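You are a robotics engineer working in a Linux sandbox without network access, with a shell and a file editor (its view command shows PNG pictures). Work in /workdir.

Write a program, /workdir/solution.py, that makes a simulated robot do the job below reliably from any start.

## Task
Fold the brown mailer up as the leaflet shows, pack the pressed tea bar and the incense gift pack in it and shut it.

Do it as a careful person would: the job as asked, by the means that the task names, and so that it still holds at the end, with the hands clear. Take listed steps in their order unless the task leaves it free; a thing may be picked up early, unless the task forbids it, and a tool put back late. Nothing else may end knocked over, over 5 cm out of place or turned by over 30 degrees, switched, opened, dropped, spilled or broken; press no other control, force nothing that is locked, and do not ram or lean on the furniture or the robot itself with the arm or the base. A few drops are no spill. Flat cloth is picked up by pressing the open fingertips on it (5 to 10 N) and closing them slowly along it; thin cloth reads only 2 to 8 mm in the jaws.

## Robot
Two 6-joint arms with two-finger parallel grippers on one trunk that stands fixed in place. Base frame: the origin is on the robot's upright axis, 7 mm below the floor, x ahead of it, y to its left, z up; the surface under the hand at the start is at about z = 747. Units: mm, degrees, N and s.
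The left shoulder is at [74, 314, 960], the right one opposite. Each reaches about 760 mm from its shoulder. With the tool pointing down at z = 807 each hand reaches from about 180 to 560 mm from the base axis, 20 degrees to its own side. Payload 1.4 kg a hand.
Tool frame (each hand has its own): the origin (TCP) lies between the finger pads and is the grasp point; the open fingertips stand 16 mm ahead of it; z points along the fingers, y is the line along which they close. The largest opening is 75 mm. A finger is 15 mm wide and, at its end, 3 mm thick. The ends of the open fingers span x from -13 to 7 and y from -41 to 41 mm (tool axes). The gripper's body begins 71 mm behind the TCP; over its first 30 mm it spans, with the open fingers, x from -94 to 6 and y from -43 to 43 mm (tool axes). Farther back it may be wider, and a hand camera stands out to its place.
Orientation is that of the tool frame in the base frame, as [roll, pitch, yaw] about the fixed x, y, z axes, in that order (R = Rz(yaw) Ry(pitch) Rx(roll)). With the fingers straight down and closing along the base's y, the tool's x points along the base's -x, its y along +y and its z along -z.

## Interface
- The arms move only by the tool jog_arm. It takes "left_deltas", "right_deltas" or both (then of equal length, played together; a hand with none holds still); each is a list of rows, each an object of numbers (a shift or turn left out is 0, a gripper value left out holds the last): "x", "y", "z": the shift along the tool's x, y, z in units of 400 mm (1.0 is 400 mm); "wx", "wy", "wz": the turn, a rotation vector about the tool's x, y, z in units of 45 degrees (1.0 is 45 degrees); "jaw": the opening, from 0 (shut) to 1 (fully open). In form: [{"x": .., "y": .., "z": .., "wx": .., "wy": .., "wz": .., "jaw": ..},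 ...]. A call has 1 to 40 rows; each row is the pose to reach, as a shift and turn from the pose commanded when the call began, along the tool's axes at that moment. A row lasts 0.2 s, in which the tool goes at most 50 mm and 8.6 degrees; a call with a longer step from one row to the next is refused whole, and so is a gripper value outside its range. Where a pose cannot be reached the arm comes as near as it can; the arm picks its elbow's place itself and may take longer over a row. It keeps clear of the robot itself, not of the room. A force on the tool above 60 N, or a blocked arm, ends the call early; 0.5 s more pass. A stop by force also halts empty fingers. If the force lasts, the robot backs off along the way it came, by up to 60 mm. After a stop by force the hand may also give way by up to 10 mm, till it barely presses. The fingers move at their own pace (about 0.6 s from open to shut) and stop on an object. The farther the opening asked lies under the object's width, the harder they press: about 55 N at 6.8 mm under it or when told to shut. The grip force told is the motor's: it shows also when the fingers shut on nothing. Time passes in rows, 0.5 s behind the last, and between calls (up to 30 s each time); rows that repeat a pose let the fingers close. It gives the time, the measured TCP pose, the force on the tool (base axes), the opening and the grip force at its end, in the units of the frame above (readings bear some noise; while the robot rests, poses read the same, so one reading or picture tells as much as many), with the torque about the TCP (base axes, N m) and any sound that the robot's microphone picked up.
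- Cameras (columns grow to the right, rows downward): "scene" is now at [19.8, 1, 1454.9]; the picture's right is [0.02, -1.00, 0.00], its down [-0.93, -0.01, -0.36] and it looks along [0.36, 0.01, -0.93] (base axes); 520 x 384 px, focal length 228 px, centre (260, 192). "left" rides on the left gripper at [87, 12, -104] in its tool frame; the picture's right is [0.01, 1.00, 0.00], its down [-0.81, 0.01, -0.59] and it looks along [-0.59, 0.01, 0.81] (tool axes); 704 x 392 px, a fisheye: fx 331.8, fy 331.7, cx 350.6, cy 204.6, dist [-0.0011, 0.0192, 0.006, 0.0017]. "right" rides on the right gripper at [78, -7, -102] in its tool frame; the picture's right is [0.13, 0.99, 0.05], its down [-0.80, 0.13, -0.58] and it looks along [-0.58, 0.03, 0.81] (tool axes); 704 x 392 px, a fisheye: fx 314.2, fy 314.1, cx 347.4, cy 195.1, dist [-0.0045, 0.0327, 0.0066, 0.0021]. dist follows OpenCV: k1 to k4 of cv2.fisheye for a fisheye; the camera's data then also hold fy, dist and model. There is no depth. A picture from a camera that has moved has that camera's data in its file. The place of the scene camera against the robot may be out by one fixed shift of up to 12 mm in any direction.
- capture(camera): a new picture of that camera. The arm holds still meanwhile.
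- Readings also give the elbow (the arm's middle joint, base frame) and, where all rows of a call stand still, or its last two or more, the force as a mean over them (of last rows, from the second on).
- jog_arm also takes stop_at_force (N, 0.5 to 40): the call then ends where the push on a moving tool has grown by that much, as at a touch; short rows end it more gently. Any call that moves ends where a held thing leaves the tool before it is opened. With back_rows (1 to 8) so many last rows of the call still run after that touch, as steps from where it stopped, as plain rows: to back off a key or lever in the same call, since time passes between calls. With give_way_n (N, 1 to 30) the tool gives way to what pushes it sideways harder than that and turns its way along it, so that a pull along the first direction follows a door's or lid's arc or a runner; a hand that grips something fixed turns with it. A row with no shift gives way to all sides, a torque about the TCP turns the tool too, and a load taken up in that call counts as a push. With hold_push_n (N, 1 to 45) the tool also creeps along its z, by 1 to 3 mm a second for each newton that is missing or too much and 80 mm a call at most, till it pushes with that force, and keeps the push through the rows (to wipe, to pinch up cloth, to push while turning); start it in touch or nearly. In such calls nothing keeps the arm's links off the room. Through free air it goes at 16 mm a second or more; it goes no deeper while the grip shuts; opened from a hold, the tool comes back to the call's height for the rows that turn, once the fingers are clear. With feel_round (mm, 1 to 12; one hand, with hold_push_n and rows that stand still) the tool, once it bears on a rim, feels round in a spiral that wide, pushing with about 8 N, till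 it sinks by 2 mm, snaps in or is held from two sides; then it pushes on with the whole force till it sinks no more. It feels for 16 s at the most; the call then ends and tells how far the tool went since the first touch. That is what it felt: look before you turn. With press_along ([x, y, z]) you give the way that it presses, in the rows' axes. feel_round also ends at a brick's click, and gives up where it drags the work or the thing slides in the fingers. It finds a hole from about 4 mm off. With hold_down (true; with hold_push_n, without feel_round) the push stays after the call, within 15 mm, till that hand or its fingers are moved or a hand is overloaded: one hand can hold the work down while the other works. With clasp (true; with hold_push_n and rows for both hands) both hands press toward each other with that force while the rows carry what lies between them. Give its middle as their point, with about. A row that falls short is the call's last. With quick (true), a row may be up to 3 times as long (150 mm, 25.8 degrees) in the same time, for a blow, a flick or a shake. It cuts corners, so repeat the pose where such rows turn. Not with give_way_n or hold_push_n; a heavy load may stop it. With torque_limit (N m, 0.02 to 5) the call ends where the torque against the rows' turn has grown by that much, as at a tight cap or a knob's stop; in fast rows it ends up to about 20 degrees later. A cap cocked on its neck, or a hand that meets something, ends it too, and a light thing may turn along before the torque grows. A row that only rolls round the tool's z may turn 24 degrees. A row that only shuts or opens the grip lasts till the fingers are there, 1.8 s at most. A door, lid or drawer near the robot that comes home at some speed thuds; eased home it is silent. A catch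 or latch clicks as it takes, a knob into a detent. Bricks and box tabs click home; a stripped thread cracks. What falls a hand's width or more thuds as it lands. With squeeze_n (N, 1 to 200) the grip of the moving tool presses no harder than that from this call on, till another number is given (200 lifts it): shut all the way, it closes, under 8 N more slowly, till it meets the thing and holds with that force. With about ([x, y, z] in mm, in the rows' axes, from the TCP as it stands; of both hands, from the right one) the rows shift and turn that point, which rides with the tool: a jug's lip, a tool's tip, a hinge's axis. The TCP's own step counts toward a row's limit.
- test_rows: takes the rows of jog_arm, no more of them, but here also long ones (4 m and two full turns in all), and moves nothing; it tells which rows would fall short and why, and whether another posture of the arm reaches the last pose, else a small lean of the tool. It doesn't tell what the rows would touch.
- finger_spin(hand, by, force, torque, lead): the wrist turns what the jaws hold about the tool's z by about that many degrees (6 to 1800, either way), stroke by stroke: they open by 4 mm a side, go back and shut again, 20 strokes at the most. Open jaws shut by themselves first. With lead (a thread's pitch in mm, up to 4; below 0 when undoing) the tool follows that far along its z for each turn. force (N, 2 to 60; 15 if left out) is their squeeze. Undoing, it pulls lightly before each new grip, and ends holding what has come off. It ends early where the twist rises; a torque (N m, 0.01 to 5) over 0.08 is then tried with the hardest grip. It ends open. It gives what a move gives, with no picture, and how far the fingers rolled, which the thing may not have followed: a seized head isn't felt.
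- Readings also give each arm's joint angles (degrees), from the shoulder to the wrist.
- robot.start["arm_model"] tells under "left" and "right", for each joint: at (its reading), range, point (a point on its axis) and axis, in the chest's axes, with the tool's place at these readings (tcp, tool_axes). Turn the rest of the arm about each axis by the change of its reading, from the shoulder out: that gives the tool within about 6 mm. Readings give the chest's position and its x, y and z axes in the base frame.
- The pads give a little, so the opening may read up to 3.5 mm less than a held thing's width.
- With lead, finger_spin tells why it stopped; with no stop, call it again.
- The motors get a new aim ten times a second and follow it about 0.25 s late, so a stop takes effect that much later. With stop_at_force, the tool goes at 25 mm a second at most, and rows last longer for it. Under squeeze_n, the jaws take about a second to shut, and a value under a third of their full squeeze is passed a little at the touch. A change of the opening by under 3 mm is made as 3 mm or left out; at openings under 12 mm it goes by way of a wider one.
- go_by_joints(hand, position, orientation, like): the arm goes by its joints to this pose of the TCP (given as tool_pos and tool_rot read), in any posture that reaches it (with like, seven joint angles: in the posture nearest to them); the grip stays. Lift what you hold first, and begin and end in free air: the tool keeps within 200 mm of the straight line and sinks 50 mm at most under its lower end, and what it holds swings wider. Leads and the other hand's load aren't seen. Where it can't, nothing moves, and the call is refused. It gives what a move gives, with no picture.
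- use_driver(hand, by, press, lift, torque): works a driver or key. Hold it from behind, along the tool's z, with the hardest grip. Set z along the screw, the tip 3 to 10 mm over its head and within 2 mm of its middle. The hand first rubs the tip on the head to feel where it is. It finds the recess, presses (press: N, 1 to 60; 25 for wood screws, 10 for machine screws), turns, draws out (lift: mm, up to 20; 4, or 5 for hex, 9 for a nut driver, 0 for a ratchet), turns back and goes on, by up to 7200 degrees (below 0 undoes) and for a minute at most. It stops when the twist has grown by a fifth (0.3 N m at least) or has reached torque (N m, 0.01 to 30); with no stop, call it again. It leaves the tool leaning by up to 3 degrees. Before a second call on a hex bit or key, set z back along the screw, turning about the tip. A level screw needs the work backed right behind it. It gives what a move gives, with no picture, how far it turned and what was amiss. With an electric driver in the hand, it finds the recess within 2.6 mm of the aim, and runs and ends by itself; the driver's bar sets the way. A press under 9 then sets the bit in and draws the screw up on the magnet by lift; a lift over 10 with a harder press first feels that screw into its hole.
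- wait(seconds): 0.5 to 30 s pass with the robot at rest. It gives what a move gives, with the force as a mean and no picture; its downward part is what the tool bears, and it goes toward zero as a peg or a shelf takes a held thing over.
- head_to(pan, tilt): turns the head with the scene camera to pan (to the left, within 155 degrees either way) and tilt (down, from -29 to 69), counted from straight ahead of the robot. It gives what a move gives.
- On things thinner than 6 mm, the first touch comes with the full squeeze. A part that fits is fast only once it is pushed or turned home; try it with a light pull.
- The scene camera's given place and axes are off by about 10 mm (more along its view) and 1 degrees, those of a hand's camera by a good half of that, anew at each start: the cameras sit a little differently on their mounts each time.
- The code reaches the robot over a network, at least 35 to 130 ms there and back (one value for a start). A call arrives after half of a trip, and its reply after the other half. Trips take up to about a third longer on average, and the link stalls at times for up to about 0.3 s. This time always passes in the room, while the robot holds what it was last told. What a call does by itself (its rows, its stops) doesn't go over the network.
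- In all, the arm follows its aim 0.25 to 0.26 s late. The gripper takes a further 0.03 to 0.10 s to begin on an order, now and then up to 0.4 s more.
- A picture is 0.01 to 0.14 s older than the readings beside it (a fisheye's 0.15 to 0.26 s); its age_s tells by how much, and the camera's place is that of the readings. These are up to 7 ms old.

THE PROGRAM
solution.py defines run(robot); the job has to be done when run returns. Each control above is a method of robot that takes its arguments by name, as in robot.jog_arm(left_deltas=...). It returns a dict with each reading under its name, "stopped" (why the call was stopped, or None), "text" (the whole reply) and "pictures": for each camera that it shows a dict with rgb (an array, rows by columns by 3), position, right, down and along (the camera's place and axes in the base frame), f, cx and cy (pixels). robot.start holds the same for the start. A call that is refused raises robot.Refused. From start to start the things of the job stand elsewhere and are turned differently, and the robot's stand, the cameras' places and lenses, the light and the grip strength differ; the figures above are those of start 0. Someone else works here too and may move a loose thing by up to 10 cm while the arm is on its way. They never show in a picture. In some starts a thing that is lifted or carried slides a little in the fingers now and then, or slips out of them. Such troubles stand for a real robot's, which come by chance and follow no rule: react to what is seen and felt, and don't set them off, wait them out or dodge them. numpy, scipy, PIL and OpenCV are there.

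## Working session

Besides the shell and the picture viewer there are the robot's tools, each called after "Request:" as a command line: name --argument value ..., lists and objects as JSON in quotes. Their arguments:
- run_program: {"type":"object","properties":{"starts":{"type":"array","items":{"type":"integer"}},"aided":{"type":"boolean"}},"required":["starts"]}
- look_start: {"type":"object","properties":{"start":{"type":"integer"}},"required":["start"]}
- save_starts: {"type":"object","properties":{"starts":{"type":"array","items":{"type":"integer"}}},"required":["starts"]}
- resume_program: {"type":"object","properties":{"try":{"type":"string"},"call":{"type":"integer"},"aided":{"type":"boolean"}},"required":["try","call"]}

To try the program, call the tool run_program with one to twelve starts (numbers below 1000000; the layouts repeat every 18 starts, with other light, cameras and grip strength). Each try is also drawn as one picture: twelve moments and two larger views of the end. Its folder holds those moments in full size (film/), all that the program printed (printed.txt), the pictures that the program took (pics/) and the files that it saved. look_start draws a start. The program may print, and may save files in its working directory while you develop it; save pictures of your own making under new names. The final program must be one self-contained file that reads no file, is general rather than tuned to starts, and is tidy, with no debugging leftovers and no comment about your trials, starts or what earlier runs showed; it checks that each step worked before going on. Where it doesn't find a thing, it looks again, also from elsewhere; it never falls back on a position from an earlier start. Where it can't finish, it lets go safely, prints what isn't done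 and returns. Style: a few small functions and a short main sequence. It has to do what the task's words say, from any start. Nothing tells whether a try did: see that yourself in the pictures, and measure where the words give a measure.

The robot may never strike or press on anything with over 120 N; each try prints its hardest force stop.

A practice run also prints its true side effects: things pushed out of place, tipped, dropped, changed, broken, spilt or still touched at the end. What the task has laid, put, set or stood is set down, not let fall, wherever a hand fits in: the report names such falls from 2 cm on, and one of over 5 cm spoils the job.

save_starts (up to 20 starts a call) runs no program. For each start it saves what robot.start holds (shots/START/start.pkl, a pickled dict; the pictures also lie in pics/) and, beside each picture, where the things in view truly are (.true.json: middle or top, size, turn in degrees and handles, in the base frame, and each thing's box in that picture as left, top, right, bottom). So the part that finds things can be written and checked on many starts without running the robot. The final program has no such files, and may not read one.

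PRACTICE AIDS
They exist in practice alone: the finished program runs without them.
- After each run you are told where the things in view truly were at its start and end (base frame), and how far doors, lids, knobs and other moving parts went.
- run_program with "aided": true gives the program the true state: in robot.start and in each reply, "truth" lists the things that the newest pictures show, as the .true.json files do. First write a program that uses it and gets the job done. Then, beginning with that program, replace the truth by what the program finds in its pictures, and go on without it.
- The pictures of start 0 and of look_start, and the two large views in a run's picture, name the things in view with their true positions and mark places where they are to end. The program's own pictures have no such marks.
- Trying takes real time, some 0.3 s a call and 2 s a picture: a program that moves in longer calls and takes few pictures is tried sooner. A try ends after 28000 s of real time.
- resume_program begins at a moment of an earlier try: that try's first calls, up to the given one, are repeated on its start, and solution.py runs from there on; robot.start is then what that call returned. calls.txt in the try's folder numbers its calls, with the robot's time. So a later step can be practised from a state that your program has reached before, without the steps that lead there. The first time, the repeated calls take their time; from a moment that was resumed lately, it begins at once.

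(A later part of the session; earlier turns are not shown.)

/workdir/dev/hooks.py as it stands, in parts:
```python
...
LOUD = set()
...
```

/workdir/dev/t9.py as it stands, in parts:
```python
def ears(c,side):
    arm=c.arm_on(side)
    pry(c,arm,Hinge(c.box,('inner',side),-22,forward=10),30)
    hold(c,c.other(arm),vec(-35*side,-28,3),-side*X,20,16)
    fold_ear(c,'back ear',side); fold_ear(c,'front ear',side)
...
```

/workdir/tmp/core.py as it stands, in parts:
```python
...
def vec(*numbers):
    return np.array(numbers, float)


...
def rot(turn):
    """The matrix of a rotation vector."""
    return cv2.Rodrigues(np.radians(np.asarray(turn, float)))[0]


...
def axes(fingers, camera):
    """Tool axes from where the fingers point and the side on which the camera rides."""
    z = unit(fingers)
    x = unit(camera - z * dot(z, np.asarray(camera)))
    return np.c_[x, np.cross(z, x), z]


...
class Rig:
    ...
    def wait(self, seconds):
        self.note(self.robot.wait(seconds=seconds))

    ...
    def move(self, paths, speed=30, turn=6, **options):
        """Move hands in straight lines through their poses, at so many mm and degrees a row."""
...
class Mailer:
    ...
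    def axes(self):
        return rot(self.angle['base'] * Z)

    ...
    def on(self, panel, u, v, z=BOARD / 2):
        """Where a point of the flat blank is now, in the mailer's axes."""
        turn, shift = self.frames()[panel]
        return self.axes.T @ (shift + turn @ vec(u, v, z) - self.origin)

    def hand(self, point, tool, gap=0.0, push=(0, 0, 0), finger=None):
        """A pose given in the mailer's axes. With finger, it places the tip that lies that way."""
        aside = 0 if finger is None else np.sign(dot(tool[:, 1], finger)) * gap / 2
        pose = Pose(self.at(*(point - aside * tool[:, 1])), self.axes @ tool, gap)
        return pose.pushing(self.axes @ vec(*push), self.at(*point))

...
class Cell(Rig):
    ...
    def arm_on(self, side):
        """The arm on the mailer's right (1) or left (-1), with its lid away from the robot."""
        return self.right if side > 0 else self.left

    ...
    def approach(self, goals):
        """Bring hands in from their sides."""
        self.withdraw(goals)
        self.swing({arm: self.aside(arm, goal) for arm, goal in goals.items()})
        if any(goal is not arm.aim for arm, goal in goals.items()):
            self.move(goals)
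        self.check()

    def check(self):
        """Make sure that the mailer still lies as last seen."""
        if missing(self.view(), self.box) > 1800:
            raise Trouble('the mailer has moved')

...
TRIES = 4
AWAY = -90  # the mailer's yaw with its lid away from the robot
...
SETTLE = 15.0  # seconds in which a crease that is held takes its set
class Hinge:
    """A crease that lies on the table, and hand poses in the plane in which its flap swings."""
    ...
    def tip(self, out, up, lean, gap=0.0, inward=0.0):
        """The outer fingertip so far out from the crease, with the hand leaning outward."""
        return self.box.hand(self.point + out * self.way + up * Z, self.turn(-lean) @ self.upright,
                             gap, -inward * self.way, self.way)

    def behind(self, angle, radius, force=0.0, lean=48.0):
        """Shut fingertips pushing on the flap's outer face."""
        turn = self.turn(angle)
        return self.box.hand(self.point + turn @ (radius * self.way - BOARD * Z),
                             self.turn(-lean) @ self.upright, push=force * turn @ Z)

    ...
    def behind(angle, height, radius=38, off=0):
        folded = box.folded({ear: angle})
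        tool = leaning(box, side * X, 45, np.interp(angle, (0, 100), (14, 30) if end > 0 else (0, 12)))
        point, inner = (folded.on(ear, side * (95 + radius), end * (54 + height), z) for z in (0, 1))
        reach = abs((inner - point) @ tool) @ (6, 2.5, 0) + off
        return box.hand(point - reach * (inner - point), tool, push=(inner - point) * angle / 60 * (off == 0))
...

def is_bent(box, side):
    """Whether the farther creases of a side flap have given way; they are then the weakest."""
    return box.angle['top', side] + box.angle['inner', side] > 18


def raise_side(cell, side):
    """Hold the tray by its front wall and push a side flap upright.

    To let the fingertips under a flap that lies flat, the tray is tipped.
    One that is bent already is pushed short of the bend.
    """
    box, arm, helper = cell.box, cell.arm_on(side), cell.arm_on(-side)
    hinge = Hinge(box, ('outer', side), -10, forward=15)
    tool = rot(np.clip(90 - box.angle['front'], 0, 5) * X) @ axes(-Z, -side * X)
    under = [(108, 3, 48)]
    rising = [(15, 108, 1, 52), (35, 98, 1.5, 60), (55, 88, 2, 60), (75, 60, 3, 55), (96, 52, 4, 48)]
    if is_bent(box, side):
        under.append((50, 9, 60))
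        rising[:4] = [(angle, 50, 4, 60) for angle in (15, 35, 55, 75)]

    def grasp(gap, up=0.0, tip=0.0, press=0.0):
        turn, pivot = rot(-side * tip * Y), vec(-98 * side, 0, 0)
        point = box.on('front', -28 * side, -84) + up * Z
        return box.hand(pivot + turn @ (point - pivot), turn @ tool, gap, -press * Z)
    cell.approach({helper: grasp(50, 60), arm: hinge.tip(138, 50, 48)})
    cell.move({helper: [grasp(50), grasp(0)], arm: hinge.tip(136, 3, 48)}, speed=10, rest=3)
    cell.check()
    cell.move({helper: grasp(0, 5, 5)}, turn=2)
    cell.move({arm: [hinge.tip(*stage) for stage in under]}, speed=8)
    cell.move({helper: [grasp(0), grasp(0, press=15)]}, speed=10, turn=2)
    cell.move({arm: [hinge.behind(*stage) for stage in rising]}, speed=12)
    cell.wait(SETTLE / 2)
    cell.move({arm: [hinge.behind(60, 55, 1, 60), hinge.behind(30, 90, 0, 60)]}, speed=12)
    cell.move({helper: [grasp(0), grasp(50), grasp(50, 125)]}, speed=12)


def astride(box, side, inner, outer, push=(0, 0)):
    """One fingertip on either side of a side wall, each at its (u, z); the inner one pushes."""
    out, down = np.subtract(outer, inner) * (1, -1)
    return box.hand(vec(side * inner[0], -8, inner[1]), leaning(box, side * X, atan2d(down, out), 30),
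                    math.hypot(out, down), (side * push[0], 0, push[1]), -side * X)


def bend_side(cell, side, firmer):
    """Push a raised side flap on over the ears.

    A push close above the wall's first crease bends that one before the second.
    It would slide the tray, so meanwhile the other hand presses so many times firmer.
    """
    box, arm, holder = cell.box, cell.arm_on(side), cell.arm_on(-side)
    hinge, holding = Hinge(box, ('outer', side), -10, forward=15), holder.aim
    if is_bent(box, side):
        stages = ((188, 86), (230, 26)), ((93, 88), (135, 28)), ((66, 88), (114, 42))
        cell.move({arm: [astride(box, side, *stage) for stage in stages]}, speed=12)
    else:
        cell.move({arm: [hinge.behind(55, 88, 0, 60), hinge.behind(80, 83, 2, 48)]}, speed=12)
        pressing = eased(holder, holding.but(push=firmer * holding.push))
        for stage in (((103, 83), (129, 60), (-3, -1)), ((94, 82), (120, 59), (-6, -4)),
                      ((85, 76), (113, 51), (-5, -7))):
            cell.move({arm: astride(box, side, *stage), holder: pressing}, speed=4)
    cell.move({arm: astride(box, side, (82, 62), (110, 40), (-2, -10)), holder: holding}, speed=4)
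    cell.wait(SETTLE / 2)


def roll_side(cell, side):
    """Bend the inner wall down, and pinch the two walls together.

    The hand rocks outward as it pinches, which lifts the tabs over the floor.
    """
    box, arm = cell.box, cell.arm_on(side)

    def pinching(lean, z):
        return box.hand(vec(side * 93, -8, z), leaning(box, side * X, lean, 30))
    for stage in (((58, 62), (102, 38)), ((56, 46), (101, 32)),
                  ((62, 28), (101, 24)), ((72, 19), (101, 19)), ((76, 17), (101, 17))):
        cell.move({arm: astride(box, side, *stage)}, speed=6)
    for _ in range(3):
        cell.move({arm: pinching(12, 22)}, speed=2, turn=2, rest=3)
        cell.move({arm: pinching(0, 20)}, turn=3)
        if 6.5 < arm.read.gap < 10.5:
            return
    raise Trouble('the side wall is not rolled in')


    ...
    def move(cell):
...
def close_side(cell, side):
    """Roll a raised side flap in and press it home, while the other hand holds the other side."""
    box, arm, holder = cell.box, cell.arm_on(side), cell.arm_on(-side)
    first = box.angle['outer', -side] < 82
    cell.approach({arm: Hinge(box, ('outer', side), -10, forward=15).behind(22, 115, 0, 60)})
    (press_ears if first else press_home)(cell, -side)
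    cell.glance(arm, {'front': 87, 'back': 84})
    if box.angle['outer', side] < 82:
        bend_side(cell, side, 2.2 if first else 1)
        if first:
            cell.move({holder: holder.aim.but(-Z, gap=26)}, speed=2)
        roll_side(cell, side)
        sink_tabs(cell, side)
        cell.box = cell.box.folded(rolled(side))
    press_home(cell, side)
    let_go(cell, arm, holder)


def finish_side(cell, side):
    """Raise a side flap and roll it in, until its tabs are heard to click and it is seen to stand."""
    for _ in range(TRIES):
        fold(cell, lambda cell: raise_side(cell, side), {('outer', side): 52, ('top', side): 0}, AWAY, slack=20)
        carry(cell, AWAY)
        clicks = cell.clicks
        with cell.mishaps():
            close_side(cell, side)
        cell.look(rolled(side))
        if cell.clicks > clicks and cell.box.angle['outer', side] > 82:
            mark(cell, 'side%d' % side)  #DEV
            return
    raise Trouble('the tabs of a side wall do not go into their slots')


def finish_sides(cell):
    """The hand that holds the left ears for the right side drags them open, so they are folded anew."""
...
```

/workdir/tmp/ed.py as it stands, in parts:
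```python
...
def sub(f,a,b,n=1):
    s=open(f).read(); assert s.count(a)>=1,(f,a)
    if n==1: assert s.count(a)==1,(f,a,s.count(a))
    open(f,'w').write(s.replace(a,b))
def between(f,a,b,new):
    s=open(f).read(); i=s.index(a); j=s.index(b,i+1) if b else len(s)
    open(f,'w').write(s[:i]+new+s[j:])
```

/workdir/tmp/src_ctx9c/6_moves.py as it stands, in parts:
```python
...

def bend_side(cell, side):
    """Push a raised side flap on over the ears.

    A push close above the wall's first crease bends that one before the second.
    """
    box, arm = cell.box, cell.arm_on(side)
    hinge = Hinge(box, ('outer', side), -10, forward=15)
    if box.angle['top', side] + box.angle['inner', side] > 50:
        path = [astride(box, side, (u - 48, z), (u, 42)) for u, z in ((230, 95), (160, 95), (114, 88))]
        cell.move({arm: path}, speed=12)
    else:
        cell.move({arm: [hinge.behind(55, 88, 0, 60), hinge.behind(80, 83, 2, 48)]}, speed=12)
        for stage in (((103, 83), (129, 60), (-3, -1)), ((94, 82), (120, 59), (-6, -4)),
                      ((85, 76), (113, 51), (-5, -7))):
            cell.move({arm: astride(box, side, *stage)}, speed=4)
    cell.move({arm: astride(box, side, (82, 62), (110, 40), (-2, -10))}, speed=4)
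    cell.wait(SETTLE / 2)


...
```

```bash
cd /workdir && cat src/1_math.py src/3_mailer.py; cat mk; cat dev/t22.py; cat tmp/ed.py
```

```text
"""Fold a roll-end mailer from its flat blank, pack two small cartons in it and shut it.

Millimetres, degrees and newtons throughout. The mailer's own axes are u (to its right),
v (toward its lid) and z (up from the table), from the middle of its base.
"""
import itertools
import math
import re
from contextlib import contextmanager
from dataclasses import dataclass, field, replace

import cv2
import numpy as np
from scipy.optimize import least_squares
from scipy.spatial.transform import Rotation

# ---------------------------------------------------------------- geometry

X, Y, Z = np.eye(3)


class Trouble(Exception):
    """A step cannot be done, or did not work."""


def vec(*numbers):
    return np.array(numbers, float)


def norm(v):
    return np.linalg.norm(v, axis=-1)


def unit(v):
    v = np.asarray(v, float)
    return v / (norm(v)[..., None] + 1e-12)


def dot(a, b):
    return (a * b).sum(-1)


def sind(angle):
    return math.sin(math.radians(angle))


def cosd(angle):
    return math.cos(math.radians(angle))


def atan2d(y, x):
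    return math.degrees(math.atan2(y, x))


def wrap(angle, period=360):
    return (angle + period / 2) % period - period / 2


def rot(turn):
    """The matrix of a rotation vector."""
    return cv2.Rodrigues(np.radians(np.asarray(turn, float)))[0]


def turn_of(matrix):
    return Rotation.from_matrix(matrix).as_rotvec(degrees=True)


def axes(fingers, camera):
    """Tool axes from where the fingers point and the side on which the camera rides."""
    z = unit(fingers)
    x = unit(camera - z * dot(z, np.asarray(camera)))
    return np.c_[x, np.cross(z, x), z]


@dataclass(frozen=True)
class Pose:
    """A hand: the point between its fingertips, its axes, its opening, and the force
    and torque (N m, about that point) with which it pushes."""
    p: np.ndarray
    R: np.ndarray
    gap: float = 75.0
    push: np.ndarray = field(default_factory=lambda: np.zeros(6))

    def but(self, shift=0.0, **changes):
        return replace(self, p=self.p + shift, **changes)

    def pushing(self, force, point):
        return self.but(push=self.push + np.r_[force, np.cross(point - self.p, force) / 1000])

    def toward(self, other, share):
        return Pose(self.p + share * (other.p - self.p),
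                    self.R @ rot(share * turn_of(self.R.T @ other.R)),
                    self.gap + share * (other.gap - self.gap),
                    self.push + share * (other.push - self.push))

    def steps_to(self, other, shift, turn):
        return math.ceil(max(norm(other.p - self.p) / shift,
                             norm(turn_of(self.R.T @ other.R)) / turn, 1))


# ---------------------------------------------------------------- the mailer

BOARD = 3.0
MIDDLE, RADIUS = vec(0, 42, 0), 242.0  # the circle round the flat blank


def mirrored(half):
    return half + [(-u, v) for u, v in half[::-1]]


def cutting_pattern():
    """For each panel: its parent, a point on its crease, the way it extends, and its outline."""
    ear = [(94.9, 57.5), (140, 57.5), (144, 61), (144, 96.5), (119, 110), (94.9, 111.5)]
    panels = {
        'base': (None, (0, 0), (0, 1), mirrored([(98.4, -54), (98.4, 54)])),
        'front': ('base', (0, -54), (0, -1),
                  mirrored([(4, -103.8), (8.7, -108), (10, -113), (94.9, -113), (94.9, -54)])),
        'back': ('base', (0, 54), (0, 1), mirrored([(94.9, 54), (94.9, 113)])),
        'lid': ('back', (0, 113), (0, 1), mirrored([(86.8, 113), (86.8, 217.6)])),
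        'tuck': ('lid', (0, 217.6), (0, 1),
                 mirrored([(82.3, 217.6), (82.3, 252), (79.7, 261), (73, 268), (64, 271)])),
    }
    for side in (1, -1):
        for name, parent, u, outline in (
                ('front ear', 'front', 94.9, [(u, -v) for u, v in ear[::-1]]),
                ('back ear', 'back', 94.9, ear),
                ('outer', 'base', 98.4, [(98.4, -55.5), (157.3, -55.5), (157.3, 55.5), (98.4, 55.5)]),
                ('top', ('outer', side), 157.3, [(157.3, -52), (164.2, -52), (164.2, 52), (157.3, 52)]),
                ('inner', ('top', side), 164.2,
                 [(164.2, -52), (221, -48.5), (221, -39), (224, -37), (224, -20), (221, -18), (221, 18),
                  (224, 20), (224, 37), (221, 39), (221, 48.5), (164.2, 52)]),
                ('wing', 'lid', 86.8,
                 [(86.8, 116), (100, 119.5), (112, 129), (124.5, 143), (137, 162), (137, 195), (86.8, 212)])):
            panels[name, side] = (parent, (side * u, 0), (side, 0),
                                  [(side * a, b) for a, b in outline[::side]])
    return panels


PANELS = cutting_pattern()
NAMES = list(PANELS)


def panel_map():
    """A picture of the flat blank, two pixels to the millimetre, that holds each panel's number."""
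    picture = np.full((1200, 1200), 255, np.uint8)
    for number, (_, _, _, outline) in enumerate(PANELS.values()):
        cv2.fillPoly(picture, [np.round(2 * vec(*outline) + 600).astype(np.int32)], number)
    return picture


def rim_samples(step=4.0):
    """Points along all rims and creases, with their directions and their panels' numbers."""
    found = []
    for number, (_, _, _, outline) in enumerate(PANELS.values()):
        corners = np.c_[outline, np.full(len(outline), BOARD / 2)]
        for a, b in zip(corners, np.roll(corners, -1, 0)):
            count = int(norm(b - a) / step)
            found += [(a + (b - a) * (k + 0.5) / count, unit(b - a), number) for k in range(count)]
    return [np.array(column) for column in zip(*found)]


def carries(crease, panel):
    return panel is not None and (panel == crease or carries(crease, PANELS[panel][0]))


PANEL_MAP = panel_map()
RIM, RIM_WAY, RIM_PANEL = rim_samples()
CARRIED = np.array([[carries(crease, panel) for crease in NAMES] for panel in NAMES])


class Mailer:
    """Where the mailer is and how far each crease is folded; the angle of 'base' is its yaw."""

    def __init__(self, origin, yaw):
        self.origin = vec(*origin)
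        self.angle = dict.fromkeys(NAMES, 0.0) | {'base': yaw}

    def folded(self, angles=()):
        other = Mailer(self.origin, 0)
        other.angle = self.angle | dict(angles)
        return other

    @property
    def axes(self):
        return rot(self.angle['base'] * Z)

    @property
    def near(self):
        """The one of its own axes that points toward the robot."""
        return rot(-90 * round(self.angle['base'] / 90) * Z) @ -X

    def placed(self, middle, yaw):
        """The same mailer with the middle of its blank elsewhere."""
        other = self.folded({'base': yaw})
        other.origin = vec(*middle[:2], self.origin[2]) - other.axes @ MIDDLE
        return other

    def at(self, u, v, z):
        return self.origin + self.axes @ vec(u, v, z)

    def frames(self):
        """For each panel the turn and shift that take points of the flat blank into the room."""
        frames = {'base': (self.axes, self.origin)}
        for name, (parent, crease, way, _) in list(PANELS.items())[1:]:
            turn, shift = frames[parent]
            pivot, fold = vec(*crease, BOARD / 2), rot(self.angle[name] * vec(way[1], -way[0], 0))
            frames[name] = turn @ fold, shift + turn @ (pivot - fold @ pivot)
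        return frames

    def on(self, panel, u, v, z=BOARD / 2):
        """Where a point of the flat blank is now, in the mailer's axes."""
        turn, shift = self.frames()[panel]
        return self.axes.T @ (shift + turn @ vec(u, v, z) - self.origin)

    def hand(self, point, tool, gap=0.0, push=(0, 0, 0), finger=None):
        """A pose given in the mailer's axes. With finger, it places the tip that lies that way."""
        aside = 0 if finger is None else np.sign(dot(tool[:, 1], finger)) * gap / 2
        pose = Pose(self.at(*(point - aside * tool[:, 1])), self.axes @ tool, gap)
        return pose.pushing(self.axes @ vec(*push), self.at(*point))

    def depth(self, eye, rays):
        """How far along each ray the card is met first (infinite for none)."""
        nearest = np.full(rays.shape[:-1], np.inf)
        for number, (turn, shift) in enumerate(self.frames().values()):
            start, way = (eye - shift) @ turn, rays @ turn
            for face in (0, BOARD):
                far = (face - start[2]) / (way[..., 2] + 1e-9)
                cell = (2 * (start[:2] + far[..., None] * way[..., :2]) + 600.5).clip(0, 1199).astype(int)
                met = (PANEL_MAP[cell[..., 1], cell[..., 0]] == number) & (far > 0)
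                nearest = np.where(met, np.minimum(nearest, far), nearest)
        return nearest

    def outline(self):
        turns, shifts = (np.array(column)[RIM_PANEL] for column in zip(*self.frames().values()))
        return shifts + np.einsum('nij,nj->ni', turns, RIM)

    def rims(self):
        """The rim points in the room: places, directions, panel normals, and motion per unknown."""
        turns, shifts = map(np.array, zip(*self.frames().values()))
        creases = np.array([(*panel[1], BOARD / 2) for panel in PANELS.values()])
        spindles = np.array([Z] + [(way[1], -way[0], 0) for _, _, way, _ in list(PANELS.values())[1:]])
        pivots = shifts + np.einsum('nij,nj->ni', turns, creases)
        spindles = np.radians(np.einsum('nij,nj->ni', turns, spindles))
        turns, points = turns[RIM_PANEL], self.outline()
        by_angle = np.cross(spindles, points[:, None] - pivots) * CARRIED[RIM_PANEL][..., None]
        motion = np.concatenate([np.tile(np.eye(3), (len(points), 1, 1)), by_angle], 1)
        return points, np.einsum('nij,nj->ni', turns, RIM_WAY), turns[:, :, 2], motion


#!/usr/bin/env python3
# mk final | mk EXP [RUNDIR STATE]
import sys,glob,base64,zlib,pickle,os
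os.chdir('/workdir')
s=''.join(open(f).read() for f in sorted(glob.glob('src/*.py')))
open('tmp/core.py','w').write(s)
if sys.argv[1]=='final': s=''.join(l for l in s.splitlines(True) if '#DEV' not in l)
else:
    st=None
    if len(sys.argv)>2:
        d=glob.glob('runs/%s*'%sys.argv[2])[0];b=open(f'{d}/state_{sys.argv[3]}.pkl','rb').read();st=base64.b64encode(zlib.compress(b));print('resume',d[5:],pickle.loads(b)['n'])
    s+=open('dev/hooks.py').read()+f'STATE = {st}\n'+open(f'dev/{sys.argv[1]}.py').read()
compile(s,'solution.py','exec');open('solution.py','w').write(s)
def trial(c):
    LOUD.update(['bend_side','roll_side'])
    global TRIES; TRIES=1
    finish_side(c,1)
V='src/4_vision.py'; C='src/5_cell.py'; M='src/6_moves.py'; G='src/7_goods.py'; J='src/8_job.py'; A='src/2_arm.py'; B='src/3_mailer.py'; H='dev/hooks.py'
def sub(f,a,b,n=1):
    s=open(f).read(); assert s.count(a)>=1,(f,a)
    if n==1: assert s.count(a)==1,(f,a,s.count(a))
    open(f,'w').write(s.replace(a,b))
def between(f,a,b,new):
    s=open(f).read(); i=s.index(a); j=s.index(b,i+1) if b else len(s)
    open(f,'w').write(s[:i]+new+s[j:])
```

```bash
cd /workdir && cat dev/hooks.py dev/full.py; cat oo a oe; ls runs | tail -15
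```

```text
# ---------------------------------------------------------------- DEV HOOKS
import pickle, base64, zlib, traceback, time, builtins, sys, types
np.set_printoptions(precision=1, suppress=True, linewidth=200)
_out = open('out.txt', 'w')
_all = open('all.txt', 'w')
def say(*a, loud=True):
    for f in (_out, _all)[not loud:]: f.write(' '.join('%.1f' % x if isinstance(x, float) else str(x) for x in a) + '\n'); f.flush()
TN = {'front wall': 'front', 'back wall': 'back', 'lid': 'lid', 'tuck flap': 'tuck'}
for _s, _k in (('left', -1), ('right', 1)):
    for _a, _b in (('front ear', 'front ear'), ('back ear', 'back ear'), ('outer wall', 'outer'), ('wall top', 'top'), ('inner wall', 'inner'), ('lid wing', 'wing')): TN[_s + ' ' + _a] = (_b, _k)
def sn(n): return {'front': 'F', 'back': 'B', 'lid': 'Lid', 'tuck': 'Tk', 'base': 'yaw'}[n] if isinstance(n, str) else 'LR'[n[1] > 0] + ''.join(w[0] for w in n[0].split())
def angs(a): return ' '.join('%s=%.0f' % (sn(n), a[n]) for n in NAMES if n in a and abs(a[n]) > 1.5)
class Spy:
    def __init__(s, robot):
        s.r = robot; s.n = 0; s.start = robot.start; s.Refused = robot.Refused; s.T = {}; s.A = {}; s.pics = []; s.c = None; s.verbose = 0; s.shown = {}; s.take(robot.start)
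    def take(s, r):
        new = {}
        for t in r.get('truth', []):
            s.T[t['name']] = t
            if 'now' in t: new[TN[t['name'][13:]]] = t['now']
        m = s.T.get('brown mailer')
        for wall, end in (('front', -1), ('back', 1)):
            for t in r.get('truth', []):
                if wall not in new and t['name'].endswith(wall + ' ear') and m and m['tilt'] < 1:
                    ax = np.array(t['axis']) @ rot(m['yaw'] * Z); ax = ax * (1 if ax[2] > 0 else -1)
                    if ax[2] > .2: new[wall] = atan2d(ax[2], end * ax[1])
        s.A |= new
        m = s.T.get('brown mailer')
        if m: new['M'] = (int(m['centre'][0]), int(m['centre'][1]), int(m['centre'][2]), int(m['yaw']), m['tilt'])
        for k, n in (('T', TEA), ('I', INCENSE)):
            if n in s.T: t = s.T[n]; new[k] = (*map(round, t['centre']), round(t['yaw']), t.get('tilt'))
        ch = {k: v for k, v in new.items() if (v != s.shown.get(k) if k in ('M', 'T', 'I') else abs(v - s.shown.get(k, 0)) > .7)}
        s.shown |= ch
        return ' '.join('%s%s' % (k, v) if k in ('M', 'T', 'I') else ('%s=%.1f' if k[0] in ('top', 'inner') else '%s=%.0f') % (sn(k), v) for k, v in ch.items())
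    def __getattr__(s, name):
        def call(**kw):
            r = getattr(s.r, name)(**kw); s.n += 1; tr = s.take(r)
            if name == 'capture': s.pics.append((s.n, kw['camera'], r['pictures'][kw['camera']]))
            ex = [l for l in r['text'].split('\n') if not l.startswith(('left_', 'right_', 'left joints', 'right joints', 'chest', 'head', 'clock', 'stops so'))] if name != 'capture' else []
            if ex or name != 'capture' or tr:
                o = []
                if s.c and s.c.box and name == 'jog_arm':
                    s.c.note(r); b = s.c.box
                    for a in s.c.arms:
                        if a.name + '_deltas' in kw: o.append('%s%s F%s g%.1f/%.0f' % (a.name[0], (a.pose.p - b.origin) @ b.axes, (np.array(r[a.name + '_force']) @ b.axes).round().astype(int), a.read.gap, r[a.name+'_gripper_force']))
                say(s.n, *o, '|', tr, *ex, loud=bool(ex or s.verbose))
            return r
        return call
FITS = []
_fit = fit
def fit(mailer, views, doubt, *a):
    before = (mailer.origin.copy(), dict(mailer.angle)); vs = [(v.lens, v.eye, v.axes, v.pivot, v.doubt, np.packbits(v.hidden), v.raw) for v in views]
    r = _fit(mailer, views, doubt, *a)
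    FITS.append(dict(n=SPY.n, before=before, after=(mailer.origin.copy(), dict(mailer.angle)), views=vs, poses=[(v.eye, v.axes) for v in views], doubt=doubt, args=a, truth=dict(SPY.A), T=SPY.T.get('brown mailer'), result=r))
    return r
_vi = View.__init__
def _init(s, p): _vi(s, p); s.raw = p['rgb']
View.__init__ = _init
def pack_state(c):
    P = lambda p: None if p is None else (p.p, p.R, p.gap, p.push)
    d = {k: v for k, v in c.__dict__.items() if k not in ('robot', 'left', 'right', 'arms', 'reply', 'box', 'surveys', 'table')}
    return dict(d=d, table=c.table and (c.table.to_edge.clip(0,250).astype(np.uint8), (c.table.to_leaflet/2).clip(0,250).astype(np.uint8), c.table.outline), box=c.box and (c.box.origin, c.box.angle), A=SPY.A, T=SPY.T,
                arms=[(a.errors, a.way, a.mount, P(a.aim), P(a.command), a.adrift) for a in c.arms], n=SPY.n)
def mark(c, name):
    c.wait(0.5); say('MARK', name, SPY.n); pickle.dump(pack_state(c), open(f'state_{name}.pkl', 'wb'))
def restore(c):
    s = pickle.loads(zlib.decompress(base64.b64decode(STATE))); c.__dict__ |= s['d']; SPY.n += s['n']; SPY.A = s['A'] | SPY.A; SPY.T = s['T'] | SPY.T
    c.head = (*c.head, None)[:3]
    c.box = Mailer(s['box'][0], 0); c.box.angle = s['box'][1]
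    if s.get('table'): c.table = Table.__new__(Table); c.table.to_edge, c.table.to_leaflet, c.table.outline = s['table'][0].astype(np.float32), 2 * s['table'][1].astype(np.float32), s['table'][2]
    for a, (e, w, m, aim, cmd, ad) in zip(c.arms, s['arms']): a.errors, a.way, a.mount, a.aim, a.command, a.adrift = e, w, m, Pose(*aim), Pose(*cmd), ad
def snap(c, *cams):
    for k in cams: c.robot.capture(camera={'s': 'scene', 'l': 'left', 'r': 'right'}[k]); say('  pic', len(SPY.pics) - 1, k, loud=False)
def run(robot):
    global SPY
    SPY = Spy(robot); c = SPY.c = Cell(SPY)
    try:
        if STATE: restore(c)
        trial(c)
    except Exception: say(traceback.format_exc())
    finally:
        say('END', SPY.n, '| true', angs(SPY.A)); pickle.dump((SPY.pics, FITS, LOOKS), open('log.pkl', 'wb'))
def report(c):
    m = SPY.T.get('brown mailer'); b = c.box
    if not m: return say('  look', SPY.n, 'pics', len(SPY.pics) - 3, b.quality, b.origin[:2], angs(b.angle))
    d = {n: b.angle[n] - SPY.A[n] for n in SPY.A if abs(b.angle[n] - SPY.A[n]) > 4}
    new = {n: a for n, a in SPY.A.items() if abs(a - LAST.get(n, 0)) > 1.5}; LAST.update(new)
    say('  look', SPY.n, 'pics', len(SPY.pics) - 3, b.quality, b.origin[:2], '%.0f' % b.angle['base'], 'err', b.origin[:2] - m['centre'][:2], '%.1f' % wrap(b.angle['base'] - m['yaw']), angs(d), '| true', angs(new))
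LAST = {}; LOOKS = []
_look = Cell.look
def look(c, expected=()):
    v, SPY.verbose = SPY.verbose, 0
    try: _look(c, expected); report(c)
    finally: SPY.verbose = v
Cell.look = look
_est = estimate
def estimate(views, mailer, expected, turns):
    rec = dict(n=SPY.n, before=(mailer.origin.copy(), dict(mailer.angle)), expected=expected, turns=turns, views=[(v.lens, v.eye, v.axes, v.pivot, v.doubt, np.packbits(v.hidden), v.raw, np.packbits(v.on_table)) for v in views], truth=dict(SPY.A), T=SPY.T.get('brown mailer'))
    r = _est(views, mailer, expected, turns); rec['after'] = r and (r.origin.copy(), dict(r.angle)); LOOKS.append(rec)
    if not r: say('  NO ESTIMATE', SPY.n, len(SPY.pics) - 3)
    return r
_miss = missing
def missing(view, mailer):
    r = _miss(view, mailer)
    if r > 250 and sys._getframe(1).f_code.co_name == 'check': say('  MISSING', SPY.n, round(r), 'pic', len(SPY.pics) - 1)
    return r
LOUD = set()
def _wrap(name):
    f = globals()[name]
    def g(c, *a, **k):
        if name in LOUD or name in TOP: say('>', name, *[getattr(x, 'name', x) for x in a if isinstance(x, (int, str, Arm))], '@%d' % SPY.n)
        v = SPY.verbose; SPY.verbose = v or name in LOUD
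        try: return f(c, *a, **k)
        finally: SPY.verbose = v
    globals()[name] = g
TOP = 'sink_tabs raise_side raise_front overfold_front raise_back overfold_back fold_ear bend_side roll_side press_ears press_home lay_in put_aside draw_near fold_wing fold_tuck shut_lid'.split()
for _n in TOP + ['pry', 'nip_and_tilt', 'hold', 'carry']: _wrap(_n)
def steps(c, a=0, b=99):
    for name, step in STEPS[a:b]:
        say('==', name, 't', c.reply['clock']); step(c)
        if name == 'find the blank':
            m = SPY.T.get('brown mailer'); say('cal', m and c.box.origin - m['centre'], (len(c.misses) - 22) // 6, np.sqrt((c.misses[22:].reshape(-1, 6) ** 2).mean(0))); mark(c, 'cal')
        if name == 'make room for it': mark(c, 'room')
def trial(c):
    steps(c); c.park(); c.wait(20); snap(c,'s')
#!/bin/bash
./o $1 ${2:-300} | grep -v "^good\|   gap \|^aside\|MARK\|closer\|^pick\|fold_ear\|^==" | python3 -c "
import sys,re
for l in sys.stdin:
    if '| true' in l and 'err' in l:
        a,b=l.split('| true'); a=re.sub(r'[RL][fb]e=-?\d+ ','',a); l=a+'|'+b
    l=re.sub(r' +',' ',l).replace('[ ','[').replace('pics ','p')
    print(l[:200].rstrip(),end=' ' if l.startswith('>') else '\n')
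"
#!/bin/bash
awk -v a=$2 -v b=$3 '$1+0>0{n=$1} n>=a&&n<=b' /workdir/runs/$1*/all.txt | cut -c1-220 | sed 's/  */ /g;s/\[ /[/g' | if [ -z "$4" ]; then sed 's/ T([^)]*)//;s/ I([^)]*)//'; else cat; fi
#!/bin/bash
for d in runs/$1_*; do echo $d $(grep -h "packed at" $d/out.txt | tr -s ' '); grep -h "END\|Error\|Trouble\|NO EST" $d/out.txt | cut -c1-160; done
076_start107
077_start102
078_start102
079_start102
080_start102
080_start103
080_start105
080_start106
080_start90
080_start91
080_start92
080_start93
080_start95
080_start97
081_start90
```

```bash
cd /workdir && ./oo 080_start90 | tail -60 | cut -c1-220
```

```text
> raise_front @136 push right 30.0 1 8 9 hold -40.0 [0.7 0. -0.7] [0. -1. 0.] 8.0 gap 27
 look 155 p49 (848, [0, 0, 0]) [361.5 70.1] -74 err [-0.5 1.1] 0.2 | F=49
carry left [-25, -1] 11
 look 169 p53 (783, [0, 0, 0]) [368.1 -22.8] -22 err [1.1 0.2] 0.0 | F=51
carry right [-25, -1] 6
 look 182 p57 (787, [0, 0, 0]) [379.6 -21. ] -0 err [0.6 1. ] -0.2 |
> overfold_front @182  look 202 p62 (742, [0, 0, 0]) [379.7 -21.1] -0 err [0.7 0.9] -0.2 | F=81
> raise_back @203  glance 409 [-0.9 2.4 0. ] -0.3 ('Tk', 7, 9)
 glance 406 [-1.4 -0.1 0. ] -0.6 ('Tk', 17, 18)
 look 247 p72 (556, [0, 1990, 0]) [378.3 -21.5] -1 err [0.3 0.5] 0.3 | F=77 B=60 Tk=19
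> overfold_back @247  look 268 p76 (515, [0, 2466, 0]) [380.9 -24.2] -1 err [0.9 1.8] 0.4 | F=83 B=74
carry right [70, -1] 12
 look 282 p80 (945, [0, 0, 0]) [333.1 -14.7] -75 err [0.1 1.3] -0.2 Rw=4 | B=72
carry left [-25, -1] 3
 look 295 p84 (836, [0, 0, 0]) [396.9 0.3] -90 err [0.9 1.3] -0.1 |
 look 326 p90 (816, [0, 0, 0]) [399.1 -1.5] -90 err [1.1 1.5] -0.1 | F=78 B=67 Rfe=92 Rbe=84
 look 357 p96 (805, [0, 0, 0]) [401.2 0.2] -90 err [1.2 1.2] -0.2 | F=76 Lfe=92 Lbe=83
> raise_side 1 @358  look 375 p101 (807, [0, 0, 0]) [397.1 6.6] -89 err [0.1 1.6] 0.0 | F=84 Ro=51
> press_ears -1 @377  glance 369 [6.8 -1. 0. ] -88.9 ('F', 87, 90) ('B', 81, 80)
> bend_side 1 @387 > roll_side 1 @394 MISHAP the side wall is not rolled in
 look 414 p108 (773, [0, 0, 0]) [409.8 111.2] -94 err [0.8 1.2] 0.5 | F=71 Lfe=101
carry left [-25, -1] 4
 look 427 p112 (821, [0, 0, 0]) [395.7 0.3] -90 err [0.7 1.3] -0.1 | F=84
> press_ears -1 @429  glance 380 [5.9 -1.1 0. ] -90.1 ('F', 87, 90) ('B', 83, 81)
> bend_side 1 @439 > roll_side 1 @446 450 r[104. -0.2 23.5] F[6 0 4] g28.6/0 | Lbe=138 Lfe=144 Rt=2.1 B=89 F=75 Ro=70 Rbe=88 Lo=0 Lid=3 Rw=-1 M(395, 75, 749, -95, 0) the left forearm leant on something, up to 14 N
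451 r[100.3 -1.6 20. ] F[4 -1 3] g24.3/0 | Lfe=148 Lbe=135 M(394, 74, 749, -95, 0) the left forearm leant on something, up to 7 N
452 r[94.7 -9.5 21.6] F[-1 0 0] g0.0/43 | Lfe=149 Ro=65 Lbe=114 Rbe=84 B=73 Rw=1 M(388, 70, 749, -97, 0) the left forearm leant on something, up to 5 N
MISHAP the side wall is not rolled in
 look 466 p119 (803, [0, 0, 0]) [398.5 106.5] -99 err [0.5 1.5] 0.5 | F=74
carry left [-25, -1] 4
 look 479 p123 (810, [0, 0, 0]) [395.4 -1.3] -90 err [0.4 0.7] -0.2 | F=84
> press_ears -1 @481  glance 373 [5.3 -0.9 0. ] -89.7 ('F', 87, 89) ('B', 83, 82)
> bend_side 1 @491 > roll_side 1 @498 MISHAP the side wall is not rolled in
 look 518 p130 (762, [0, 0, 0]) [402.6 106.2] -100 err [-0.4 1.2] 0.4 | F=76
carry left [-25, -1] 4
 look 531 p134 (809, [0, 0, 0]) [394.1 -0.6] -90 err [1.1 1.4] -0.3 | F=84
> press_ears -1 @533  glance 376 [4.4 -1.7 0. ] -90.3 ('F', 87, 90) ('B', 83, 82)
> bend_side 1 @544 > roll_side 1 @551 554 r[100.3 -1.4 27.5] F[7 -3 3] g38.5/0 | Lfe=145 Lbe=137 F=78 Ro=71 B=86 Rbe=87 Lo=0 Rw=-2 Lid=1 M(386, 71, 749, -95, 0) the left forearm leant on something, up to 7 N
555 r[105.8 1.6 23. ] F[7 -2 3] g28.6/0 | Lbe=135 Rt=2.1 F=76 B=85 the left forearm leant on something, up to 6 N
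556 r[102.6 -1.2 19.2] F[3 0 2] g24.3/0 | Ro=70 M(385, 70, 749, -95, 0) the left forearm leant on something, up to 5 N
MISHAP the side wall is not rolled in
 look 571 p141 (793, [0, 0, 0]) [396.6 106.4] -100 err [0.6 1.4] 0.1 | F=75
Traceback (most recent call last):
 File "solution.py", line 2066, in run
 trial(c)
 ~~~~~^^^
 File "solution.py", line 2113, in trial
 steps(c); c.park(); c.wait(20); snap(c,'s')
 ~~~~~^^^
 File "solution.py", line 2107, in steps
 say('==', name, 't', c.reply['clock']); step(c)
 ~~~~^^^
 File "solution.py", line 1918, in finish_sides
 finish_side(cell, 1)
 ~~~~~~~~~~~^^^^^^^^^
 File "solution.py", line 1912, in finish_side
 raise Trouble('the tabs of a side wall do not go into their slots')
<run_path>.Trouble: the tabs of a side wall do not go into their slots

END 571 | true F=75 B=67 Tk=19 Rfe=91 Rbe=84 Ro=52 Lfe=100 Lbe=84
```

```bash
cd /workdir && cp -r src tmp/src_ctx10a && cat > tmp/e1.py <<'EOF'
exec(open('tmp/ed.py').read())
between(M,'def is_bent(','def astride(','''def raise_side(cell, side):
    """Hold the tray by its front wall, push a side flap upright and bend it over the ears.

    To let the fingertips under a flap that lies flat, the tray is tipped. A push close above the
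    first crease bends that one before the second; a flap that is bent already is raised short of it.
    """
    box, arm, helper = cell.box, cell.arm_on(side), cell.arm_on(-side)
    hinge = Hinge(box, ('outer', side), -10, forward=15)
    tool = rot(np.clip(90 - box.angle['front'], 2.5, 5) * X) @ axes(-Z, -side * X)
    under = [(108, 3, 48)]
    rising = [(15, 108, 1, 52), (35, 98, 1.5, 60), (55, 88, 2, 60), (75, 60, 3, 55), (96, 52, 4, 48)]
    if box.angle['top', side] + box.angle['inner', side] > 15:
        under.append((50, 9, 60))
        rising[:4] = [(angle, 50, 4, 60) for angle in (15, 35, 55, 75)]

    def grasp(gap, up=0.0, tip=0.0, press=0.0, against=0.0):
        turn, pivot = rot(-side * tip * Y), vec(-98 * side, 0, 0)
        point = box.on('front', -28 * side, -84) + up * Z
        return box.hand(pivot + turn @ (point - pivot), turn @ tool, gap, (against * side, 0, -press))
    cell.approach({helper: grasp(50, 60), arm: hinge.tip(138, 50, 48)})
    cell.move({helper: [grasp(50), grasp(0)], arm: hinge.tip(136, 3, 48)}, speed=10, rest=3)
    cell.check()
    cell.move({helper: grasp(0, 5, 5)}, turn=2)
    cell.move({arm: [hinge.tip(*stage) for stage in under]}, speed=8)
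    cell.move({helper: [grasp(0), grasp(0, press=15)]}, speed=10, turn=2)
    cell.move({arm: [hinge.behind(*stage) for stage in rising]}, speed=12)
    for out, up, force in ((3, 82, 3), (-5, 81, 6), (-16, 75, 5)):
        cell.move({arm: hinge.tip(out, up, 48, 0, force), helper: grasp(0, press=20, against=force - 2)}, speed=4)
    cell.wait(SETTLE / 2)
    cell.move({arm: [hinge.behind(80, 75, 2), hinge.behind(60, 65, 1, 60), hinge.behind(30, 90, 0, 60)],
               helper: grasp(0, press=15)}, speed=12)
    cell.move({helper: [grasp(0), grasp(50), grasp(50, 125)]}, speed=12)


''')
between(M,'def bend_side(','def roll_side(','''def bend_side(cell, side):
    """Push a raised side flap upright again, and press it down on the ears."""
    box, arm = cell.box, cell.arm_on(side)
    stages = ((188, 86), (230, 26)), ((93, 88), (135, 28), (-2, 0)), ((66, 88), (114, 42), (-2, -2))
    cell.move({arm: [astride(box, side, *stage) for stage in stages]}, speed=10)
    cell.move({arm: astride(box, side, (82, 62), (110, 40), (-2, -10))}, speed=4)
    cell.wait(SETTLE / 2)


''')
sub(J,"bend_side(cell, side, 2.2 if first else 1)","bend_side(cell, side)")
sub(J,"{('outer', side): 52, ('top', side): 0}, AWAY, slack=20)","{('outer', side): 52, ('top', side): 18}, AWAY, slack=20)")
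EOF
python3 tmp/e1.py && cat > dev/t22.py <<'EOF'
def trial(c):
    LOUD.update(['bend_side','roll_side','raise_side'])
    global TRIES; TRIES=1
    finish_sides(c)
EOF
./mk t22 080_start90 ears
```

```text
resume 080_start90 358
```

Request:
resume_program --try "080_start90" --call 358 --aided true

```text
start 90: the program ran to its end; ended at 1155 s after 170 calls; force stops 0; side effects: none; picture: runs/082_start90/film.png
truly, at the start (base frame, mm): brown mailer middle [326.0, 63.0, 749.0], turned -89.0 degrees; pressed tea bar middle [373.0, 350.0, 755.0], turned -83.0 degrees; brown mailer inside top [330.0, 63.0, 750.0], turned -89.0 degrees; incense gift pack middle [337.0, -251.0, 755.0], turned 53.0 degrees; brown mailer right wall top middle [330.0, -98.0, 749.0], turned to 0.0 degrees (shut 90.0, open 0.0); brown mailer left inner wall middle [322.0, 256.0, 749.0], turned to 0.0 degrees (shut 90.0, open 0.0); brown mailer right inner wall middle [331.0, -130.0, 749.0], turned to 0.0 degrees (shut 90.0, open 0.0); brown mailer right outer wall middle [329.0, -65.0, 749.0], turned to -0.0 degrees (shut 90.0, open 0.0); brown mailer left wall top middle [323.0, 224.0, 749.0], turned to 0.0 degrees (shut 90.0, open 0.0); brown mailer left outer wall middle [323.0, 191.0, 749.0], turned to -0.0 degrees (shut 90.0, open 0.0); brown mailer right front ear middle [247.0, -58.0, 749.0], turned to -0.0 degrees (shut 90.0, open 0.0); brown mailer left back ear middle [406.0, 183.0, 749.0], turned to 0.0 degrees (shut 90.0, open 0.0); brown mailer right back ear middle [411.0, -54.0, 749.0], turned to 0.0 degrees (shut 90.0, open 0.0); brown mailer left front ear middle [242.0, 180.0, 749.0], turned to -0.0 degrees (shut 90.0, open 0.0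); brown mailer left lid wing middle [490.0, 175.0, 749.0], turned to 0.0 degrees (shut 90.0, open 0.0); brown mailer front wall middle [243.0, 61.0, 749.0], turned to 0.0 degrees (shut 90.0, open 0.0)
truly, at the end (base frame, mm): brown mailer middle [406.0, -12.0, 749.0], turned -91.0 degrees; pressed tea bar middle [396.0, 416.0, 755.0], turned 0.0 degrees; brown mailer inside top [410.0, -12.0, 750.0], turned -91.0 degrees; incense gift pack middle [384.0, -410.0, 755.0], turned 0.0 degrees; brown mailer left lid wing middle [464.0, 96.0, 861.0], turned to -1.2 degrees (shut 90.0, open 0.0); brown mailer right lid wing middle [460.0, -121.0, 861.0], turned to 0.1 degrees (shut 90.0, open 0.0); brown mailer left wall top middle [407.0, 83.0, 808.0], turned to 91.2 degrees (shut 90.0, open 0.0); brown mailer right wall top middle [405.0, -107.0, 808.0], turned to 90.6 degrees (shut 90.0, open 0.0); brown mailer left outer wall middle [407.0, 86.0, 778.0], turned to 89.5 degrees (shut 90.0, open 0.0); brown mailer left back ear middle [438.0, 83.0, 777.0], turned to 89.5 degrees (shut 90.0, open 0.0); brown mailer left inner wall middle [407.0, 79.0, 779.0], turned to 88.1 degrees (shut 90.0, open 0.0); brown mailer right outer wall middle [404.0, -111.0, 778.0], turned to 89.5 degrees (shut 90.0, open 0.0); brown mailer right inner wall middle [405.0, -103.0, 779.0], turned to 88.7 degrees (shut 90.0, open 0.0); brown mailer tuck flap middle [456.0, -13.0, 937.0], turned to 18.9 degrees (shut 90.0, open 0.0); brown mailer lid middle [462.0, -13.0, 860.0], turned to -1.1 degrees (shut 90.0, open 0.0); brown mailer back wall middle [460.0, -13.0, 778.0], turned to 89.4 degrees (shut 90.0, open 0.0)
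truly, parts that move: brown mailer right wall top turns from 90 (shut) to 0 (open) degrees: 0 at the start, 0 to 91.2 on the way, 90.6 at the end; brown mailer left inner wall turns from 90 (shut) to 0 (open) degrees: 0 at the start, 0 to 112.4 on the way, 88.1 at the end; brown mailer right inner wall turns from 90 (shut) to 0 (open) degrees: 0 at the start, 0 to 110.4 on the way, 88.7 at the end; brown mailer right outer wall turns from 90 (shut) to 0 (open) degrees: -0 at the start, -0 to 91.8 on the way, 89.5 at the end; brown mailer left wall top turns from 90 (shut) to 0 (open) degrees: 0 at the start, 0 to 99.5 on the way, 91.2 at the end; brown mailer left outer wall turns from 90 (shut) to 0 (open) degrees: -0 at the start, -0 to 90.6 on the way, 89.5 at the end; brown mailer right front ear turns from 90 (shut) to 0 (open) degrees: -0 at the start, -0 to 114.7 on the way, 89.6 at the end; brown mailer left back ear turns from 90 (shut) to 0 (open) degrees: 0 at the start, 0 to 133.4 on the way, 89.5 at the end
Backing off: a hand fell short
Backing off: stopped in row 3 (left hand): the arm was blocked (arm near the other arm); the commanded pose is now the measured one
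```

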